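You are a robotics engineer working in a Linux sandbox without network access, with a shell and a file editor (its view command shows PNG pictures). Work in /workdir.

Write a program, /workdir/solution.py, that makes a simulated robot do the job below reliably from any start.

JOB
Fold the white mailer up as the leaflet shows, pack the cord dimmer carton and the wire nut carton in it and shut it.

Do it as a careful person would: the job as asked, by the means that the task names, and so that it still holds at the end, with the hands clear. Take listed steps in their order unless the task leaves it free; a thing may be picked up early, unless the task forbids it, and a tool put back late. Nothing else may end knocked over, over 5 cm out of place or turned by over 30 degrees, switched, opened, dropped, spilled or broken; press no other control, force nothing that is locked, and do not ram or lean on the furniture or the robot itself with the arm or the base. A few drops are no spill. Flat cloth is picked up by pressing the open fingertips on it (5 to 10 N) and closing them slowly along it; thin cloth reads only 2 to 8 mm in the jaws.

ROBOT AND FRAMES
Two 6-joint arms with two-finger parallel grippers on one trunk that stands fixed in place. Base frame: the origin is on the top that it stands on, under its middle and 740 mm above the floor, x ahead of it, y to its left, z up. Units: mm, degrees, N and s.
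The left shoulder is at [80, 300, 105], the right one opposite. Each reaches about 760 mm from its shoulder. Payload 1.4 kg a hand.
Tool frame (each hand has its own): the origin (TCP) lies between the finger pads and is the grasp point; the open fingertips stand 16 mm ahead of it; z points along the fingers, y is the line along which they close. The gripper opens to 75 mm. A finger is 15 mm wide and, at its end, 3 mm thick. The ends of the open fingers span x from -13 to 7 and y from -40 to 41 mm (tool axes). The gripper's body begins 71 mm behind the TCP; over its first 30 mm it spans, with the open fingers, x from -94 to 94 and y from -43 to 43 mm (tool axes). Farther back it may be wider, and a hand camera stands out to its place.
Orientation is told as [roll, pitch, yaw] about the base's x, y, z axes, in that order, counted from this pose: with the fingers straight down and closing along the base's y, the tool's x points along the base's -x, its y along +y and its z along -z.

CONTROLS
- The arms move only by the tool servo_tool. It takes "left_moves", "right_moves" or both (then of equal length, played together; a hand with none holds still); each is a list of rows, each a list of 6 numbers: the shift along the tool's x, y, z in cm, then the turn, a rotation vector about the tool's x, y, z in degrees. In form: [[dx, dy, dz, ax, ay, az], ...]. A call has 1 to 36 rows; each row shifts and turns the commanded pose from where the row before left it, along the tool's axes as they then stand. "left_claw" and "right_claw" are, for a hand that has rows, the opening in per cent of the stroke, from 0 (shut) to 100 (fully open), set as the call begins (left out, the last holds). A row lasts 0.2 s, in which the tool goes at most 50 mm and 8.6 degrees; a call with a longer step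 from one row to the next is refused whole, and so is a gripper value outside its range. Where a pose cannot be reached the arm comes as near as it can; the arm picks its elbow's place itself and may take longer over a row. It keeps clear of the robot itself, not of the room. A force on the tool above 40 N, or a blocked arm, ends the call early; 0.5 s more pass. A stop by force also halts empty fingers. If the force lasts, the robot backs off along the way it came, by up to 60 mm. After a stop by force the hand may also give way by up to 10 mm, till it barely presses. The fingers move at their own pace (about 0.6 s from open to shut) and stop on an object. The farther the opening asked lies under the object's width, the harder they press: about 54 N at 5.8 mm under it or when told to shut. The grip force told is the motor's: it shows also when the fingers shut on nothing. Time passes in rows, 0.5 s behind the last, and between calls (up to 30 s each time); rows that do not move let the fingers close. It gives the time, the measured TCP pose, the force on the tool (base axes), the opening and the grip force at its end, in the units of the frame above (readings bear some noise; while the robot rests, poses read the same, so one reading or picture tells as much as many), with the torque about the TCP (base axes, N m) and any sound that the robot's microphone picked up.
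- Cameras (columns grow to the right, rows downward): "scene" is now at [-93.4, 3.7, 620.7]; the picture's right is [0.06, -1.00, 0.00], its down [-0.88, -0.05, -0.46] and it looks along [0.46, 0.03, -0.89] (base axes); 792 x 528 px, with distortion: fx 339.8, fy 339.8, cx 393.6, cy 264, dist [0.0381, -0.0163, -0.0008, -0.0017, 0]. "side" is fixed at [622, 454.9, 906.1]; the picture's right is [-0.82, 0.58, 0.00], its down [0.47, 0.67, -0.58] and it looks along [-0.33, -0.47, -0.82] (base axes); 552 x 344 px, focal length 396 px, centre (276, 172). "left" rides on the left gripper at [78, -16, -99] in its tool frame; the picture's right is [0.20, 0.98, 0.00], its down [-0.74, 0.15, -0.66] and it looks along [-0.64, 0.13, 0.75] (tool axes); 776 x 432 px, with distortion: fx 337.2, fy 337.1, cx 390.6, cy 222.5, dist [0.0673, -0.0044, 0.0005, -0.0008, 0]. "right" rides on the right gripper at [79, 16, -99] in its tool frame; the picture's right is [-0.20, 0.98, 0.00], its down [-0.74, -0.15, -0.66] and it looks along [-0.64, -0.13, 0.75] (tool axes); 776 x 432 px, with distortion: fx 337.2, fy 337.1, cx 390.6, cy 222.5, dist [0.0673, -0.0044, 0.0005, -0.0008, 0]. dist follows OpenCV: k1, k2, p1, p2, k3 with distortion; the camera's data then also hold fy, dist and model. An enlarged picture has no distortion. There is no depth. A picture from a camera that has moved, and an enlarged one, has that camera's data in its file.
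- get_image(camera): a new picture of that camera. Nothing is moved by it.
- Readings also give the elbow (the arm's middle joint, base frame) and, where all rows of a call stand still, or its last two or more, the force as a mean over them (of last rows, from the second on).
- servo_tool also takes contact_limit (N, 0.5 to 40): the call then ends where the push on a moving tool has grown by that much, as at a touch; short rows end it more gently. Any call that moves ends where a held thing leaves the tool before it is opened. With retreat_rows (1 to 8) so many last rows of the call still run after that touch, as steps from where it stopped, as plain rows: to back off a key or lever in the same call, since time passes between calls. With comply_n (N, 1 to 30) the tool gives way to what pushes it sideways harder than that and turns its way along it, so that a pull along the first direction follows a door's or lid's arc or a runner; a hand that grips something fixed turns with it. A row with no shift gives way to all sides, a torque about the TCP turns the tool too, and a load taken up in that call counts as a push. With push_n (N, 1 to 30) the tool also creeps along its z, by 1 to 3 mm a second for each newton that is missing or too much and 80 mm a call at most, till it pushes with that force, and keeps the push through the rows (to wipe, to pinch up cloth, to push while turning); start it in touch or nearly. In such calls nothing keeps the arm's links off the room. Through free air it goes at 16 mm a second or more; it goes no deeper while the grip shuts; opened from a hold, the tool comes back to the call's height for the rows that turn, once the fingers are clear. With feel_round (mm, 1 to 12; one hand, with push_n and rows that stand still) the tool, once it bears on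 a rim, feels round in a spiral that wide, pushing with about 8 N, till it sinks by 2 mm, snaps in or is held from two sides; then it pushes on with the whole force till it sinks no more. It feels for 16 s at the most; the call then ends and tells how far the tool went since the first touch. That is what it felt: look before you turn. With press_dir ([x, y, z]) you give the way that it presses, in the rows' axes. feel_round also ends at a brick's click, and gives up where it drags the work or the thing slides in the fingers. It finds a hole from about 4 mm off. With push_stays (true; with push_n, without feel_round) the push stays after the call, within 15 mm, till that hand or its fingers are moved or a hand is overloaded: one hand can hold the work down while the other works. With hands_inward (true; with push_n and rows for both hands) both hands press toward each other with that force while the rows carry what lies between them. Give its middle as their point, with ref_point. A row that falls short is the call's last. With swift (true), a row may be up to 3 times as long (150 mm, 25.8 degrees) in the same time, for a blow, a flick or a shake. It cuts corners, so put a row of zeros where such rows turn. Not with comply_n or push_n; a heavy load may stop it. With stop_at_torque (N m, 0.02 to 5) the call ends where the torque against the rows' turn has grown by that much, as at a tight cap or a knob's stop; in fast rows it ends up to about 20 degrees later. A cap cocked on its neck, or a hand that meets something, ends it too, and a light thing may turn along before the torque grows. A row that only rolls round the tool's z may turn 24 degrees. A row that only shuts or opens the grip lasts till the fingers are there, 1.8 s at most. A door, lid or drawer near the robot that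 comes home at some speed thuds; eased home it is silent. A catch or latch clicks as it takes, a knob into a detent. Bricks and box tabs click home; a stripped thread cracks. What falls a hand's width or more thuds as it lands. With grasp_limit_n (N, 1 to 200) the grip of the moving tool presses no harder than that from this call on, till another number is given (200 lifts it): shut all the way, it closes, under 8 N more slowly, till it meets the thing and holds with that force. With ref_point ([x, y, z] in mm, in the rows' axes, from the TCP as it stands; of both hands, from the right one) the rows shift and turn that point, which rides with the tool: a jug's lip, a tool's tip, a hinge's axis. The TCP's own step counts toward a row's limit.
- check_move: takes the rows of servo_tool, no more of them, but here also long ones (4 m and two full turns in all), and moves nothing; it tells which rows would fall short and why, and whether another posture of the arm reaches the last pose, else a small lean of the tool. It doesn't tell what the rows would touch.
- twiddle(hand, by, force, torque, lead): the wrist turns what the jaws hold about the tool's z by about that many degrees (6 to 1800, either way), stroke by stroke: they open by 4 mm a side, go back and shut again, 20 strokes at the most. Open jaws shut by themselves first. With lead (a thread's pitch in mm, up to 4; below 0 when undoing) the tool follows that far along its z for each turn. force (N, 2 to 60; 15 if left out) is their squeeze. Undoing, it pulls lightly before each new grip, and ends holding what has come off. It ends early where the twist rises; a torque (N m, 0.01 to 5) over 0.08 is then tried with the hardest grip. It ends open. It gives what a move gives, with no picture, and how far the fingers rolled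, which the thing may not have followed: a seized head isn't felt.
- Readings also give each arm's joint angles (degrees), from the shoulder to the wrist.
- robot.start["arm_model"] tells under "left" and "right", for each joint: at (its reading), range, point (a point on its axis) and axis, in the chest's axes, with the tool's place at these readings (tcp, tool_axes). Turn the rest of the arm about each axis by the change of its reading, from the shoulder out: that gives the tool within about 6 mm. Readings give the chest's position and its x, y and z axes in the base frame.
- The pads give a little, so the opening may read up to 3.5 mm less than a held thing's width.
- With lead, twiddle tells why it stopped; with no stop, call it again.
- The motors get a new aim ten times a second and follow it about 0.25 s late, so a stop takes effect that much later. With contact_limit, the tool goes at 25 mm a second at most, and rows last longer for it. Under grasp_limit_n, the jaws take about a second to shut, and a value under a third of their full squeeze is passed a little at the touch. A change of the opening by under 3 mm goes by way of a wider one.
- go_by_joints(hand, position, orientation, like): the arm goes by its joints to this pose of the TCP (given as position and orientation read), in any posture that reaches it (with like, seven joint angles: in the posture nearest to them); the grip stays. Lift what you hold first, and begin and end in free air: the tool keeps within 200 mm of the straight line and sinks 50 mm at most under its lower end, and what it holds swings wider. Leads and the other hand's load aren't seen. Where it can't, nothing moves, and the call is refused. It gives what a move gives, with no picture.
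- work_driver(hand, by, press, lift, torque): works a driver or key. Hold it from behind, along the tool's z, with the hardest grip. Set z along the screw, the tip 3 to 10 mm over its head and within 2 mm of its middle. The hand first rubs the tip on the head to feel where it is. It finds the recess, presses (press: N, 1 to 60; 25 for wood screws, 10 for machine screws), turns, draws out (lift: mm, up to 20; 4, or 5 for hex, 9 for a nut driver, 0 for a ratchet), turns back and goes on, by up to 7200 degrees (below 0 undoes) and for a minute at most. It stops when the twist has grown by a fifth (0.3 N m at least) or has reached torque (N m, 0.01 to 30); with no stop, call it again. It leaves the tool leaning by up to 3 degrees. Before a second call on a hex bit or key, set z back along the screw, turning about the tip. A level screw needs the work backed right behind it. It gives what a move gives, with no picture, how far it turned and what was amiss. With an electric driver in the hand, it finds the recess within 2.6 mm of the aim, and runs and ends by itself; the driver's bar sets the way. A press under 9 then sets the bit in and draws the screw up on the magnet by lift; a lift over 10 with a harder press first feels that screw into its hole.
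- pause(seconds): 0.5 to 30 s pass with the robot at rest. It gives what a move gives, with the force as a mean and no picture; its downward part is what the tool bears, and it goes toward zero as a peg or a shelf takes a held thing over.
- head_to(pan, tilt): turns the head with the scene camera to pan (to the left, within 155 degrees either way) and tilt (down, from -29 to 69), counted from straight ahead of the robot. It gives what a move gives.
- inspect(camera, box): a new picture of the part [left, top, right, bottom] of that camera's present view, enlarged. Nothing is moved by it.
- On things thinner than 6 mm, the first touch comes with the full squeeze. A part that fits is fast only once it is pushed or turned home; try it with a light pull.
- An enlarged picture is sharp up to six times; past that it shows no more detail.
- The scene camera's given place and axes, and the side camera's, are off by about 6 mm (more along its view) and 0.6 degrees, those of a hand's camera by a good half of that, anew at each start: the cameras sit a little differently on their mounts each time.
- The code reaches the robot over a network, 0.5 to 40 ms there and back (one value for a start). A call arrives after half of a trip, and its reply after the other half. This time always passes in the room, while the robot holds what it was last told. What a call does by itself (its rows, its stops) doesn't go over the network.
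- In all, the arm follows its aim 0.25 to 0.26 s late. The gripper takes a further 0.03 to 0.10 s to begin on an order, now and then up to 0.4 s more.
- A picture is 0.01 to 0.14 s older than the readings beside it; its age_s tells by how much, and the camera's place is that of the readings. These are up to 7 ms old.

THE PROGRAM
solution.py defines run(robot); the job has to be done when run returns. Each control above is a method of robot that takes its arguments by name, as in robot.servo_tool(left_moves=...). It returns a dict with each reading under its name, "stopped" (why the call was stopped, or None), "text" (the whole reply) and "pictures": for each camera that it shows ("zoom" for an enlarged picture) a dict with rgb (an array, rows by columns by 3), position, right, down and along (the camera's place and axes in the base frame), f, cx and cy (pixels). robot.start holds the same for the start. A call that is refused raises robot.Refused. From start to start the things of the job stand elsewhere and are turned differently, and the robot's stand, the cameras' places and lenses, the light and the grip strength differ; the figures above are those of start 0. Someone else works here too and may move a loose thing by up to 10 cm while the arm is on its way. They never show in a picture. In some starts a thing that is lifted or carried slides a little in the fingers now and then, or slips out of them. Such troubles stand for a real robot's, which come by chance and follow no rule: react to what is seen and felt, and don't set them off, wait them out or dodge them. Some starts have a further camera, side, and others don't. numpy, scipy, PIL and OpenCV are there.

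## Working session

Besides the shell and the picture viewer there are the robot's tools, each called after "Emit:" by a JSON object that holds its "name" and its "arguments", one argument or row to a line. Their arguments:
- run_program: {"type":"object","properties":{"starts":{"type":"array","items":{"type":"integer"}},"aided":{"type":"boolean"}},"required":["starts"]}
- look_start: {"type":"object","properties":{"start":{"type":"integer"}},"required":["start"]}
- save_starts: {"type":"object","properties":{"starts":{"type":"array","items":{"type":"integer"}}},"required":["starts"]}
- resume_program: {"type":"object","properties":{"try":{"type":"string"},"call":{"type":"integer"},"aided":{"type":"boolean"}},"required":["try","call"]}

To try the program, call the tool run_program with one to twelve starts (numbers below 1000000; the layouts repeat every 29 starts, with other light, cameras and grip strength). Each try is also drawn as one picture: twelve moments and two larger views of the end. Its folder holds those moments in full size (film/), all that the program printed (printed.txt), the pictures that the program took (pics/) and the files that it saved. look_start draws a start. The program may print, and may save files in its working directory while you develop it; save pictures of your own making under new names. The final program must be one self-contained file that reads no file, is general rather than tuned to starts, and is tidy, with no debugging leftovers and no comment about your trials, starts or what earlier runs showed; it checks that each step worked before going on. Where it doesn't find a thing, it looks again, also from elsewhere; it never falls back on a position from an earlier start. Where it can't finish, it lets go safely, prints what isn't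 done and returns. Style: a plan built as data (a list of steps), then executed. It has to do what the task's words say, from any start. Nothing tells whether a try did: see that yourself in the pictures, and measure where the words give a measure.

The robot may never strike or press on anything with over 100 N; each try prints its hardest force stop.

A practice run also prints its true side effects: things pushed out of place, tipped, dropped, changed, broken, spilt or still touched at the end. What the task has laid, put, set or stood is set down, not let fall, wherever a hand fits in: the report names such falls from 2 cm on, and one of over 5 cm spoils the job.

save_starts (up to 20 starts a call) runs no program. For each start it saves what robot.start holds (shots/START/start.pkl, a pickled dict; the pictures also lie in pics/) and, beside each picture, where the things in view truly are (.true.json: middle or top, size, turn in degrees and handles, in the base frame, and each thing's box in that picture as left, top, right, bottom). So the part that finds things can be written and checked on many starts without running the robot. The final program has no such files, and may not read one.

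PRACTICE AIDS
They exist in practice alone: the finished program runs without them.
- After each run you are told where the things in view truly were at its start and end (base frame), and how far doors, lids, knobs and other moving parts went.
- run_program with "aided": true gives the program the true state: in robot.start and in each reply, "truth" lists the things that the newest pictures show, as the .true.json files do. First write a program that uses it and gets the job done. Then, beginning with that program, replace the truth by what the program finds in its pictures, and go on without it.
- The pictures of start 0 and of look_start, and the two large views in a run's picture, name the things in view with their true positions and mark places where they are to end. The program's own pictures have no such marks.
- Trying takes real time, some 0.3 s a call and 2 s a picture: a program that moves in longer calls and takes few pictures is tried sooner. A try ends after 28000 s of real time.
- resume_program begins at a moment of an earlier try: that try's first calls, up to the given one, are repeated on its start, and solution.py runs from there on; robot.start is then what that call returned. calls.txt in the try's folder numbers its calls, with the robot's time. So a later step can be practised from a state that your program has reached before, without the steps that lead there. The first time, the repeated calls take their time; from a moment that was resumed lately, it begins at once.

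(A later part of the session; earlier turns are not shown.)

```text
truly, at the end (base frame, mm): white mailer middle [176.0, 101.0, 2.0], turned 68.0 degrees; cord dimmer carton middle [262.0, 555.0, 9.0], turned -66.0 degrees; white mailer inside top [172.0, 103.0, 3.0], turned 68.0 degrees; wire nut carton middle [188.0, -155.0, 9.0], turned -165.0 degrees; white mailer right inner wall middle [247.0, 276.0, 2.0], turned to -0.0 degrees (shut 90.0, open 0.0); white mailer right wall top middle [234.0, 245.0, 2.0], turned to -0.0 degrees (shut 90.0, open 0.0); white mailer right outer wall middle [221.0, 212.0, 2.0], turned to -0.0 degrees (shut 90.0, open 0.0); white mailer right front ear middle [292.0, 170.0, 2.0], turned to -0.0 degrees (shut 90.0, open 0.0); white mailer right back ear middle [141.0, 231.0, 2.0], turned to 0.0 degrees (shut 90.0, open 0.0); white mailer right lid wing middle [61.0, 256.0, 2.0], turned to 0.0 degrees (shut 90.0, open 0.0); white mailer front wall middle [252.0, 70.0, 2.0], turned to 0.0 degrees (shut 90.0, open 0.0); white mailer back wall middle [99.0, 133.0, 2.0], turned to -0.0 degrees (shut 90.0, open 0.0); white mailer left front ear middle [211.0, -29.0, 2.0], turned to -0.0 degrees (shut 90.0, open 0.0); white mailer left inner wall middle [105.0, -74.0, 2.0], turned to -0.0 degrees (shut 90.0, open 0.0); white mailer lid middle [24.0, 163.0, 2.0], turned to -0.0 degrees (shut 90.0, open 0.0); white mailer left wall top middle [117.0, -42.0, 2.0], turned to -0.0 degrees (shut 90.0, open 0.0)
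truly, parts that move: white mailer right inner wall turns from 90 (shut) to 0 (open) degrees: -0 at the start, -0 to -0 on the way, -0 at the end; white mailer right front ear turns from 90 (shut) to 0 (open) degrees: -0 at the start, -0 to -0 on the way, -0 at the end; white mailer right wall top turns from 90 (shut) to 0 (open) degrees: -0 at the start, -0 to -0 on the way, -0 at the end; white mailer right outer wall turns from 90 (shut) to 0 (open) degrees: -0 at the start, -0 to -0 on the way, -0 at the end; white mailer right back ear turns from 90 (shut) to 0 (open) degrees: 0 at the start, 0 to 0 on the way, 0 at the end; white mailer front wall turns from 90 (shut) to 0 (open) degrees: 0 at the start, 0 to 0 on the way, 0 at the end; white mailer left front ear turns from 90 (shut) to 0 (open) degrees: -0 at the start, -0 to -0 on the way, -0 at the end; white mailer right lid wing turns from 90 (shut) to 0 (open) degrees: 0 at the start, 0 to 0 on the way, 0 at the end
make room by the wire nut carton: there is no free place for the wire nut carton; trying again
make room by the wire nut carton: there is no free place for the wire nut carton; trying again
Stopped: there is no free place for the wire nut carton.
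Not done: make room by the wire nut carton; draw the blank between the hands; check the arms at the place of work; break the crease of the front wall; raise the front wall and the back wall; turn the box round; stand the front wall upright; fold the left back ear in; fold the left front ear in; fold the right back ear in; fold the right front ear in; roll the left side wall in; roll the right side wall in; pack the cord dimmer carton; pack the wire nut carton; fold the wings of the lid; fold the flap; shut the lid.

start 41: the program ran to its end; ended at 192 s after 92 calls; force stops 0; side effects: none; picture: runs/069_start41/film.png
truly, at the start (base frame, mm): white mailer middle [211.0, 200.0, 2.0], turned 70.0 degrees; cord dimmer carton middle [249.0, 598.0, 9.0], turned -29.0 degrees; white mailer inside top [207.0, 201.0, 3.0], turned 70.0 degrees; wire nut carton middle [15.0, -128.0, 9.0], turned 114.0 degrees; white mailer right front ear middle [323.0, 274.0, 2.0], turned to -0.0 degrees (shut 90.0, open 0.0); white mailer right wall top middle [263.0, 346.0, 2.0], turned to -0.0 degrees (shut 90.0, open 0.0); white mailer right inner wall middle [274.0, 378.0, 2.0], turned to -0.0 degrees (shut 90.0, open 0.0); white mailer right outer wall middle [251.0, 313.0, 2.0], turned to -0.0 degrees (shut 90.0, open 0.0); white mailer front wall middle [288.0, 172.0, 2.0], turned to 0.0 degrees (shut 90.0, open 0.0); white mailer right back ear middle [170.0, 328.0, 2.0], turned to 0.0 degrees (shut 90.0, open 0.0); white mailer left front ear middle [251.0, 71.0, 2.0], turned to -0.0 degrees (shut 90.0, open 0.0); white mailer back wall middle [132.0, 228.0, 2.0], turned to -0.0 degrees (shut 90.0, open 0.0); white mailer left outer wall middle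 [170.0, 87.0, 2.0], turned to -0.0 degrees (shut 90.0, open 0.0); white mailer right lid wing middle [89.0, 349.0, 2.0], turned to 0.0 degrees (shut 90.0, open 0.0); white mailer left wall top middle [158.0, 54.0, 2.0], turned to -0.0 degrees (shut 90.0, open 0.0); white mailer lid middle [56.0, 255.0, 2.0], turned to -0.0 degrees (shut 90.0, open 0.0)
truly, at the end (base frame, mm): white mailer middle [211.0, 200.0, 2.0], turned 70.0 degrees; cord dimmer carton middle [249.0, 598.0, 9.0], turned -29.0 degrees; white mailer inside top [207.0, 201.0, 3.0], turned 70.0 degrees; wire nut carton middle [-14.0, -119.0, 9.0], turned 169.0 degrees; white mailer right outer wall middle [251.0, 313.0, 2.0], turned to -0.0 degrees (shut 90.0, open 0.0); white mailer right wall top middle [263.0, 346.0, 2.0], turned to -0.0 degrees (shut 90.0, open 0.0); white mailer right front ear middle [323.0, 274.0, 2.0], turned to -0.0 degrees (shut 90.0, open 0.0); white mailer right inner wall middle [274.0, 378.0, 2.0], turned to -0.0 degrees (shut 90.0, open 0.0); white mailer right back ear middle [170.0, 328.0, 2.0], turned to 0.0 degrees (shut 90.0, open 0.0); white mailer front wall middle [288.0, 172.0, 2.0], turned to 0.0 degrees (shut 90.0, open 0.0); white mailer back wall middle [132.0, 228.0, 2.0], turned to -0.0 degrees (shut 90.0, open 0.0); white mailer right lid wing middle [89.0, 349.0, 2.0], turned to 0.0 degrees (shut 90.0, open 0.0); white mailer lid middle [56.0, 255.0, 2.0], turned to -0.0 degrees (shut 90.0, open 0.0); white mailer left front ear middle [251.0, 71.0, 2.0], turned to -0.0 degrees (shut 90.0, open 0.0); white mailer left outer wall middle [170.0, 87.0, 2.0], turned to -0.0 degrees (shut 90.0, open 0.0); white mailer left back ear middle [98.0, 126.0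, 2.0], turned to 0.0 degrees (shut 90.0, open 0.0)
truly, parts that move: white mailer right front ear turns from 90 (shut) to 0 (open) degrees: -0 at the start, -0 to -0 on the way, -0 at the end; white mailer right wall top turns from 90 (shut) to 0 (open) degrees: -0 at the start, -0 to -0 on the way, -0 at the end; white mailer right inner wall turns from 90 (shut) to 0 (open) degrees: -0 at the start, -0 to -0 on the way, -0 at the end; white mailer right outer wall turns from 90 (shut) to 0 (open) degrees: -0 at the start, -0 to -0 on the way, -0 at the end; white mailer front wall turns from 90 (shut) to 0 (open) degrees: 0 at the start, 0 to 0 on the way, 0 at the end; white mailer right back ear turns from 90 (shut) to 0 (open) degrees: 0 at the start, 0 to 0 on the way, 0 at the end; white mailer left front ear turns from 90 (shut) to 0 (open) degrees: -0 at the start, -0 to -0 on the way, -0 at the end; white mailer back wall turns from 90 (shut) to 0 (open) degrees: -0 at the start, -0 to -0 on the way, -0 at the end
check the arms against the cameras: an arm fell short of its pose; trying again
check the arms against the cameras: an arm fell short of its pose; trying again
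make room by the wire nut carton: there is no free place for the wire nut carton; trying again
make room by the wire nut carton: there is no free place for the wire nut carton; trying again
Stopped: there is no free place for the wire nut carton.
Not done: make room by the wire nut carton; draw the blank between the hands; check the arms at the place of work; break the crease of the front wall; raise the front wall and the back wall; turn the box round; stand the front wall upright; fold the left back ear in; fold the left front ear in; fold the right back ear in; fold the right front ear in; roll the left side wall in; roll the right side wall in; pack the cord dimmer carton; pack the wire nut carton; fold the wings of the lid; fold the flap; shut the lid.

start 45: the program ran to its end; ended at 793 s after 387 calls; force stops 0; side effects: none; picture: runs/069_start45/film.png
truly, at the start (base frame, mm): white mailer middle [266.0, 175.0, 2.0], turned 105.0 degrees; cord dimmer carton middle [130.0, 449.0, 9.0], turned -89.0 degrees; white mailer inside top [262.0, 174.0, 3.0], turned 105.0 degrees; wire nut carton middle [192.0, -209.0, 9.0], turned 134.0 degrees; white mailer right front ear middle [316.0, 300.0, 2.0], turned to -0.0 degrees (shut 90.0, open 0.0); white mailer front wall middle [345.0, 197.0, 2.0], turned to 0.0 degrees (shut 90.0, open 0.0); white mailer right outer wall middle [234.0, 291.0, 2.0], turned to -0.0 degrees (shut 90.0, open 0.0); white mailer right wall top middle [225.0, 325.0, 2.0], turned to -0.0 degrees (shut 90.0, open 0.0); white mailer right inner wall middle [216.0, 357.0, 2.0], turned to -0.0 degrees (shut 90.0, open 0.0); white mailer left front ear middle [372.0, 93.0, 2.0], turned to -0.0 degrees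 (shut 90.0, open 0.0); white mailer right back ear middle [159.0, 258.0, 2.0], turned to 0.0 degrees (shut 90.0, open 0.0); white mailer back wall middle [185.0, 153.0, 2.0], turned to -0.0 degrees (shut 90.0, open 0.0); white mailer left outer wall middle [297.0, 59.0, 2.0], turned to -0.0 degrees (shut 90.0, open 0.0); white mailer left wall top middle [306.0, 26.0, 2.0], turned to -0.0 degrees (shut 90.0, open 0.0); white mailer left inner wall middle [315.0, -7.0, 2.0], turned to -0.0 degrees (shut 90.0, open 0.0); white mailer left back ear middle [215.0, 50.0, 2.0], turned to 0.0 degrees (shut 90.0, open 0.0)
truly, at the end (base frame, mm): white mailer middle [280.0, -4.0, 2.0], turned -91.0 degrees; cord dimmer carton middle [276.0, -6.0, 12.0], turned 88.0 degrees; white mailer inside top [284.0, -4.0, 3.0], turned -91.0 degrees; wire nut carton middle [276.0, -4.0, 30.0], turned 88.0 degrees; white mailer right wall top middle [278.0, -89.0, 64.0], turned to 94.8 degrees (shut 90.0, open 0.0); white mailer left wall top middle [282.0, 81.0, 65.0], turned to 88.7 degrees (shut 90.0, open 0.0); white mailer right outer wall middle [278.0, -92.0, 33.0], turned to 89.6 degrees (shut 90.0, open 0.0); white mailer right front ear middle [246.0, -88.0, 33.0], turned to 89.4 degrees (shut 90.0, open 0.0); white mailer right inner wall middle [278.0, -85.0, 33.0], turned to 84.5 degrees (shut 90.0, open 0.0); white mailer right back ear middle [306.0, -89.0, 31.0], turned to 89.5 degrees (shut 90.0, open 0.0); white mailer right lid wing middle [279.0, -80.0, 39.0], turned to 90.9 degrees (shut 90.0, open 0.0); white mailer left outer wall middle [282.0, 85.0, 33.0], turned to 89.6 degrees (shut 90.0, open 0.0); white mailer left front ear middle [250.0, 82.0, 33.0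], turned to 89.4 degrees (shut 90.0, open 0.0); white mailer left inner wall middle [281.0, 78.0, 34.0], turned to 90.6 degrees (shut 90.0, open 0.0); white mailer left lid wing middle [283.0, 73.0, 39.0], turned to 91.1 degrees (shut 90.0, open 0.0); white mailer left back ear middle [310.0, 81.0, 31.0], turned to 89.5 degrees (shut 90.0, open 0.0)
truly, parts that move: white mailer right front ear turns from 90 (shut) to 0 (open) degrees: -0 at the start, -45.6 to 149.3 on the way, 89.4 at the end; white mailer front wall turns from 90 (shut) to 0 (open) degrees: 0 at the start, -23.4 to 153 on the way, 85 at the end; white mailer right outer wall turns from 90 (shut) to 0 (open) degrees: -0 at the start, -3.7 to 90.4 on the way, 89.6 at the end; white mailer right wall top turns from 90 (shut) to 0 (open) degrees: -0 at the start, -0.7 to 97.8 on the way, 94.8 at the end; white mailer right inner wall turns from 90 (shut) to 0 (open) degrees: -0 at the start, -0.1 to 109.8 on the way, 84.5 at the end; white mailer left front ear turns from 90 (shut) to 0 (open) degrees: -0 at the start, -45.6 to 149.5 on the way, 89.4 at the end; white mailer right back ear turns from 90 (shut) to 0 (open) degrees: 0 at the start, 0 to 148.1 on the way, 89.5 at the end; white mailer back wall turns from 90 (shut) to 0 (open) degrees: -0 at the start, -0 to 138.1 on the way, 91.2 at the end
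check the arms against the cameras: an arm fell short of its pose; trying again
The mailer is folded, packed and shut.

start 51: the program ran to its end; ended at 746 s after 365 calls; force stops 1, the hardest at 40 N; side effects: none; picture: runs/069_start51/film.png
truly, at the start (base frame, mm): white mailer middle [200.0, -68.0, 2.0], turned 111.0 degrees; cord dimmer carton middle [230.0, 364.0, 9.0], turned 42.0 degrees; white mailer inside top [197.0, -69.0, 3.0], turned 111.0 degrees; wire nut carton middle [180.0, -417.0, 9.0], turned -84.0 degrees; white mailer left inner wall middle [269.0, -244.0, 2.0], turned to -0.0 degrees (shut 90.0, open 0.0); white mailer right front ear middle [238.0, 62.0, 2.0], turned to -0.0 degrees (shut 90.0, open 0.0); white mailer left wall top middle [256.0, -212.0, 2.0], turned to -0.0 degrees (shut 90.0, open 0.0); white mailer left back ear middle [163.0, -198.0, 2.0], turned to 0.0 degrees (shut 90.0, open 0.0); white mailer left lid wing middle [83.0, -221.0, 2.0], turned to 0.0 degrees (shut 90.0, open 0.0); white mailer left outer wall middle [244.0, -180.0, 2.0], turned to -0.0 degrees (shut 90.0, open 0.0); white mailer right inner wall middle [132.0, 108.0, 2.0], turned to -0.0 degrees (shut 90.0, open 0.0); white mailer right wall top middle [145.0, 77.0, 2.0], turned to -0.0 degrees (shut 90.0, open 0.0); white mailer right outer wall middle [157.0, 44.0, 2.0], turned to -0.0 degrees (shut 90.0, open 0.0); white mailer front wall middle [278.0, -38.0, 2.0], turned to 0.0 degrees (shut 90.0, open 0.0); white mailer left front ear middle [315.0, -139.0, 2.0], turned to -0.0 degrees (shut 90.0, open 0.0); yellow t-shirt middle [50.0, 528.0, 35.0], its own corners (two of the hem, then the upper outer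 ends) [[77.0, 486.0, 1.0], [40.0, 526.0, 1.0], [77.0, 641.0, 1.0], [86.0, 558.0, 1.0]], the middle of its top edge [71.0, 560.0, 58.0], 16% lying open
truly, at the end (base frame, mm): white mailer middle [292.0, -4.0, 2.0], turned -92.0 degrees; cord dimmer carton middle [292.0, -4.0, 12.0], turned -92.0 degrees; white mailer inside top [296.0, -4.0, 3.0], turned -92.0 degrees; wire nut carton middle [292.0, -5.0, 30.0], turned 89.0 degrees; white mailer right wall top middle [289.0, -89.0, 64.0], turned to 92.3 degrees (shut 90.0, open 0.0); white mailer left wall top middle [294.0, 81.0, 65.0], turned to 89.0 degrees (shut 90.0, open 0.0); white mailer right outer wall middle [289.0, -93.0, 33.0], turned to 89.6 degrees (shut 90.0, open 0.0); white mailer right front ear middle [258.0, -88.0, 33.0], turned to 89.6 degrees (shut 90.0, open 0.0); white mailer right inner wall middle [289.0, -86.0, 34.0], turned to 87.0 degrees (shut 90.0, open 0.0); white mailer right back ear middle [318.0, -90.0, 31.0], turned to 89.5 degrees (shut 90.0, open 0.0); white mailer right lid wing middle [291.0, -80.0, 40.0], turned to 92.1 degrees (shut 90.0, open 0.0); white mailer left outer wall middle [294.0, 84.0, 33.0], turned to 89.6 degrees (shut 90.0, open 0.0); white mailer left front ear middle [263.0, 82.0, 33.0], turned to 89.4 degrees (shut 90.0, open 0.0); white mailer left inner wall middle [294.0, 77.0, 34.0], turned to 90.4 degrees (shut 90.0, open 0.0); white mailer left lid wing middle [295.0, 72.0, 40.0], turned to 91.6 degrees (shut 90.0, open 0.0); white mailer left back ear middle [322.0, 80.0, 31.0], turned to 89.5 degrees (shut 90.0, open 0.0)
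truly, parts that move: white mailer left inner wall turns from 90 (shut) to 0 (open) degrees: -0 at the start, -0 to 110.5 on the way, 90.4 at the end; white mailer right front ear turns from 90 (shut) to 0 (open) degrees: -0 at the start, -48.4 to 151.2 on the way, 89.6 at the end; white mailer left wall top turns from 90 (shut) to 0 (open) degrees: -0 at the start, -0.6 to 98.2 on the way, 89 at the end; white mailer left back ear turns from 90 (shut) to 0 (open) degrees: 0 at the start, 0 to 147.2 on the way, 89.5 at the end; white mailer left lid wing turns from 90 (shut) to 0 (open) degrees: 0 at the start, -0.2 to 172 on the way, 91.6 at the end; white mailer left outer wall turns from 90 (shut) to 0 (open) degrees: -0 at the start, -4.1 to 90.4 on the way, 89.6 at the end; white mailer right inner wall turns from 90 (shut) to 0 (open) degrees: -0 at the start, -0 to 110.8 on the way, 87 at the end; white mailer right wall top turns from 90 (shut) to 0 (open) degrees: -0 at the start, -0.6 to 98.2 on the way, 92.3 at the end
The mailer is folded, packed and shut.

start 36: the program ran to its end; ended at 644 s after 325 calls; force stops 0; side effects: none; picture: runs/069_start36/film.png
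truly, at the start (base frame, mm): white mailer middle [182.0, 76.0, 2.0], turned 110.0 degrees; cord dimmer carton middle [128.0, 428.0, 9.0], turned 136.0 degrees; white mailer inside top [178.0, 75.0, 3.0], turned 110.0 degrees; wire nut carton middle [297.0, -189.0, 9.0], turned -60.0 degrees; yellow t-shirt middle [0.0, 628.0, 35.0], its own corners (two of the hem, then the upper outer ends) [[27.0, 586.0, 1.0], [-10.0, 626.0, 1.0], [27.0, 741.0, 1.0], [36.0, 658.0, 1.0]], the middle of its top edge [21.0, 660.0, 58.0], 16% lying open; white mailer left inner wall middle [246.0, -101.0, 2.0], turned to -0.0 degrees (shut 90.0, open 0.0); white mailer left wall top middle [234.0, -69.0, 2.0], turned to -0.0 degrees (shut 90.0, open 0.0); white mailer right inner wall middle [119.0, 254.0, 2.0], turned to -0.0 degrees (shut 90.0, open 0.0); white link lead middle [52.0, 875.0, 3.0]; blue link lead middle [-48.0, 850.0, 2.0]; white mailer left outer wall middle [223.0, -37.0, 2.0], turned to -0.0 degrees (shut 90.0, open 0.0); white mailer left front ear middle [295.0, 3.0, 2.0], turned to -0.0 degrees (shut 90.0, open 0.0); white mailer right wall top middle [130.0, 222.0, 2.0], turned to -0.0 degrees (shut 90.0, open 0.0); white mailer left back ear middle [142.0, -52.0, 2.0], turned to 0.0 degrees (shut 90.0, open 0.0); white mailer right outer wall middle [142.0, 189.0, 2.0], turned to -0.0 degrees (shut 90.0, open 0.0); white mailer right front ear middle [223.0, 205.0, 2.0], turned to -0.0 degrees (shut 90.0, open 0.0)
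truly, at the end (base frame, mm): white mailer middle [287.0, 1.0, 2.0], turned -91.0 degrees; cord dimmer carton middle [128.0, 428.0, 9.0], turned 136.0 degrees; white mailer inside top [291.0, 1.0, 3.0], turned -91.0 degrees; wire nut carton middle [296.0, -417.0, 9.0], turned 0.0 degrees; white mailer right lid wing middle [347.0, -100.0, 114.0], turned to 0.0 degrees (shut 90.0, open 0.0); white mailer left lid wing middle [349.0, 100.0, 114.0], turned to 0.6 degrees (shut 90.0, open 0.0); white mailer right wall top middle [286.0, -85.0, 65.0], turned to 89.5 degrees (shut 90.0, open 0.0); white mailer left wall top middle [287.0, 86.0, 65.0], turned to 90.5 degrees (shut 90.0, open 0.0); white mailer right outer wall middle [286.0, -88.0, 33.0], turned to 89.5 degrees (shut 90.0, open 0.0); white mailer left outer wall middle [288.0, 89.0, 33.0], turned to 89.5 degrees (shut 90.0, open 0.0); white mailer right front ear middle [254.0, -84.0, 34.0], turned to 89.4 degrees (shut 90.0, open 0.0); white mailer left front ear middle [256.0, 86.0, 34.0], turned to 89.4 degrees (shut 90.0, open 0.0); white mailer right inner wall middle [286.0, -81.0, 34.0], turned to 89.8 degrees (shut 90.0, open 0.0); white mailer right back ear middle [317.0, -85.0, 33.0], turned to 89.4 degrees (shut 90.0, open 0.0); white mailer left inner wall middle [287.0, 82.0, 34.0], turned to 88.9 degrees (shut 90.0, open 0.0); white mailer left back ear middle [319.0, 86.0, 33.0], turned to 89.4 degrees (shut 90.0, open 0.0)
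truly, parts that move: white mailer left inner wall turns from 90 (shut) to 0 (open) degrees: -0 at the start, -0 to 111.1 on the way, 88.9 at the end; white mailer left wall top turns from 90 (shut) to 0 (open) degrees: -0 at the start, -0.7 to 92.7 on the way, 90.5 at the end; white mailer right inner wall turns from 90 (shut) to 0 (open) degrees: -0 at the start, -0 to 110.1 on the way, 89.8 at the end; white mailer left outer wall turns from 90 (shut) to 0 (open) degrees: -0 at the start, -4 to 90.6 on the way, 89.5 at the end; white mailer left front ear turns from 90 (shut) to 0 (open) degrees: -0 at the start, -33.9 to 149.1 on the way, 89.4 at the end; white mailer right wall top turns from 90 (shut) to 0 (open) degrees: -0 at the start, -0.6 to 94.6 on the way, 89.5 at the end; white mailer left back ear turns from 90 (shut) to 0 (open) degrees: 0 at the start, -0.3 to 145.5 on the way, 89.4 at the end; white mailer right outer wall turns from 90 (shut) to 0 (open) degrees: -0 at the start, -4.1 to 90.4 on the way, 89.5 at the end
pack the cord dimmer carton: an arm fell short of its pose; trying again
pack the cord dimmer carton: an arm fell short of its pose; trying again
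Stopped: an arm fell short of its pose.
Not done: pack the cord dimmer carton; pack the wire nut carton; fold the wings of the lid; fold the flap; shut the lid.
```

```bash
cd /workdir
for s in 35 38; do echo == $s; awk '/STEP 7/,0' runs/069_start$s/log.txt | cut -c1-175 | tail -n 22; done
```

```text
== 35
STEP 8 turn the box round t=310.2
 317.3 job.reach({hand: backed(T, 50)}, {hand l [75 94 79] lag[1 3 2] F2 w31.6 M(312 -12 2 -1 t0) fr=72 ba=70
 321.4 job.go(hand, T)                        l [61 68 37] lag[-1  2  2] F1 w31.6 M(312 -12 2 -1 t0) 
 322.7 pinch(job, hand, 'front wall')         l [60 69 36] lag[-1  3  1] F1 w2.5 M(310 -12 2 0 t1) 
 326.6 job.play({hand: [K @ grip for K in pat l [-95  35  37] lag[-2  1  1] F1 w2.5 M(306 -4 2 -244 t1) 
 327.8 release(job, hand, 32, 60)             l [60 67 37] lag[2 0 1] F1 w32.5 M(306 -4 2 -244 t0) 
 328.7 release(job, hand, 32, 60)             l [75 97 87] lag[2 0 1] F1 w32.5 M(306 -4 2 -244 t0) 
 334.1 job.reach({hand: backed(T, 50)}, {hand l [ 78 -25  83] lag[2 0 0] F1 w32.5 M(306 -4 2 -244 t0) 
 335.1 job.go(hand, T)                        l [ 62 -26  37] lag[ 1 -1  2] F1 w32.5 M(306 -4 2 -244 t0) 
 336.4 pinch(job, hand, 'front wall')         l [ 62 -26  37] lag[ 0 -1  1] F1 w2.4 M(306 -3 2 -244 t0) 
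 339.1 job.play({hand: [K @ grip for K in pat l [56 55 38] lag[ 0 -1  2] F1 w2.4 M(296 -2 2 -180 t1) 
 340.3 release(job, hand, 32, 60)             l [ 62 -26  38] lag[-1 -1  2] F1 w32.4 M(297 -2 6 -180 t10) 
 341.3 release(job, hand, 32, 60)             l [ 80 -28  94] lag[ 0 -3  0] F1 w32.4 M(296 -1 19 -179 t34) fr=63
   TEXT heard: thud, thud
 343.7 job.park()                             l [  19 -301  150] lag[ 1 -2  0] F2 w32.4 M(366 12 -738 -181 t0) 
 355.0 self.park(45)                          l [-793  211  151] lag[-2  1  1] F1 w32.4 r [101 300 149] lag[ 0 -1 -1] F2 w0.0 M(366 12 -738 -181 t0) 
 369.9 self.park()                            l [  18 -299  151] lag[1 0 1] F0 w32.4 r [ 16 302 149] lag[ 2  2 -1] F1 w0.0 M(366 12 -738 -181 t0) 
  SAY turn the box round: the mailer is not seen; trying again
 377.8 self.park(45)                          l [-765  299  150] lag[-1  3  0] F0 w32.4 r [132 291 149] lag[ 0 -1 -1] F1 w0.0 M(366 12 -738 -181 t0) 
  EXC Trouble('the mailer is not seen') 
  SAY Stopped: the mailer is not seen.
Not done: turn the box round; stand the front wall upright; fold the left back ear in; fold the left front ear in; fold the right back ear in; fold the right front ear in; rol
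== 38
 296.9 release(job, 'left', 40, 50)           l [72 91 80] lag[ 1 -1  0] F2 w39.5 M(309 -14 2 0 t0) 
 299.1 job.park()                             l [-34 309 150] lag[ 1 -1  0] F1 w39.5 M(309 -14 2 0 t0) 
  LOOK cpu3.5 box(305.1 -11.1 0.2) err(0.2 0.6 0.2) 
STEP 8 turn the box round t=299.1
 304.9 job.reach({hand: backed(T, 50)}, {hand l [78 88 76] lag[ 2 -3  0] F2 w31.5 M(309 -14 2 0 t0) fr=72 ba=70
 308.3 job.go(hand, T)                        l [65 65 36] lag[ 2 -1  1] F1 w31.5 M(309 -14 2 0 t0) 
 309.6 pinch(job, hand, 'front wall')         l [64 65 36] lag[ 2 -1  1] F2 w2.5 M(309 -14 2 0 t0) 
 313.5 job.play({hand: [K @ grip for K in pat l [-90  41  37] lag[1 0 1] F3 w2.5 M(305 -2 2 -245 t0) 
 314.8 release(job, hand, 32, 60)             l [65 65 37] lag[ 0 -1  0] F1 w32.5 M(305 -2 5 -244 t12) 
 315.7 release(job, hand, 32, 60)             l [82 96 85] lag[0 1 0] F1 w32.5 M(304 0 7 -245 t18) fr=68
   TEXT heard: thud, thud
 321.2 job.reach({hand: backed(T, 50)}, {hand l [ 79 -25  82] lag[1 0 0] F1 w32.5 M(1001 36 -690 14 t70) 
 322.1 job.go(hand, T)                        l [ 63 -25  36] lag[1 0 2] F1 w32.5 M(1001 36 -690 14 t70) 
 323.4 pinch(job, hand, 'front wall')         l [ 63 -25  36] lag[1 0 1] F1 w0.0 M(1001 36 -690 14 t70) 
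 324.1 self.go(hand, T, width=max(self.width( l [ 63 -26  36] lag[ 0 -1  0] F0 w26.0 M(1001 36 -690 14 t70) 
 325.6 self.go(hand, next((way for way in way l [ 85 -28 102] lag[ 0 -2  0] F2 w26.0 M(1001 36 -690 14 t70) 
 328.9 self.park()                            l [ 282 -104  151] lag[-2 -1  1] F1 w26.0 M(1001 36 -690 14 t70) 
  SAY turn the box round: the front wall is not in the fingers; trying again
 339.6 self.park(45)                          l [ -38 -389  148] lag[ 1 -3 -2] F1 w26.0 r [-582  327  151] lag[-1 -1  1] F0 w0.0 M(1001 36 -690 14 t70) 
  EXC Trouble('the mailer is not seen') 
  SAY Stopped: the mailer is not seen.
Not done: turn the box round; stand the front wall upright; fold the left back ear in; fold the left front ear in; fold the right back ear in; fold the right front ear in; rol
```

```bash
cd /workdir && wc -l src/*.py dev/*.py
```

```text
   237 src/a_geom.py
   157 src/b_rig.py
    52 src/c_card.py
   248 src/d_see.py
    81 src/e_cal.py
   159 src/f_job.py
   171 src/g_ready.py
   256 src/h_fold.py
   138 src/i_shut.py
    62 src/j_plan.py
    23 dev/L.py
    21 dev/c1.py
    24 dev/c2.py
    27 dev/c3.py
    13 dev/c4.py
    72 dev/d.py
    42 dev/dry.py
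    69 dev/dry2.py
    30 dev/e1.py
    16 dev/e2.py
    46 dev/e3.py
    30 dev/e4.py
    29 dev/e5.py
    21 dev/e6.py
    37 dev/e7.py
     5 dev/ed.py
    17 dev/f1.py
    11 dev/f2.py
    18 dev/f3.py
    64 dev/g1.py
    44 dev/g2.py
    61 dev/g3.py
    34 dev/g4.py
    54 dev/g5.py
    46 dev/g6.py
    25 dev/g7.py
    37 dev/geo.py
   112 dev/h.py
    19 dev/hl.py
    33 dev/kin.py
    10 dev/lg.py
    13 dev/lg2.py
    63 dev/lib0.py
    19 dev/mkcal.py
    22 dev/mkcal2.py
     9 dev/ov.py
    17 dev/s10.py
    11 dev/s11.py
    20 dev/s12.py
     4 dev/s13.py
    11 dev/s14.py
     7 dev/s15.py
    15 dev/s16.py
    15 dev/s17.py
    14 dev/s18.py
    16 dev/s19.py
     8 dev/s20.py
    11 dev/s21.py
   116 dev/sim.py
    14 dev/t1.py
    12 dev/t2.py
    26 dev/tc.py
    40 dev/tc2.py
    30 dev/tc3.py
    15 dev/tg.py
    19 dev/tk.py
     1 dev/truth.py
    13 dev/v1.py
     9 dev/v2.py
    21 dev/v3.py
     8 dev/v4.py
    13 dev/v5.py
    52 dev/vis0.py
    14 dev/w1.py
     9 dev/w2.py
    11 dev/w3.py
    10 dev/w4.py
    11 dev/w5.py
     9 dev/w6.py
    23 dev/x.py
    35 dev/y.py
  3437 total
```

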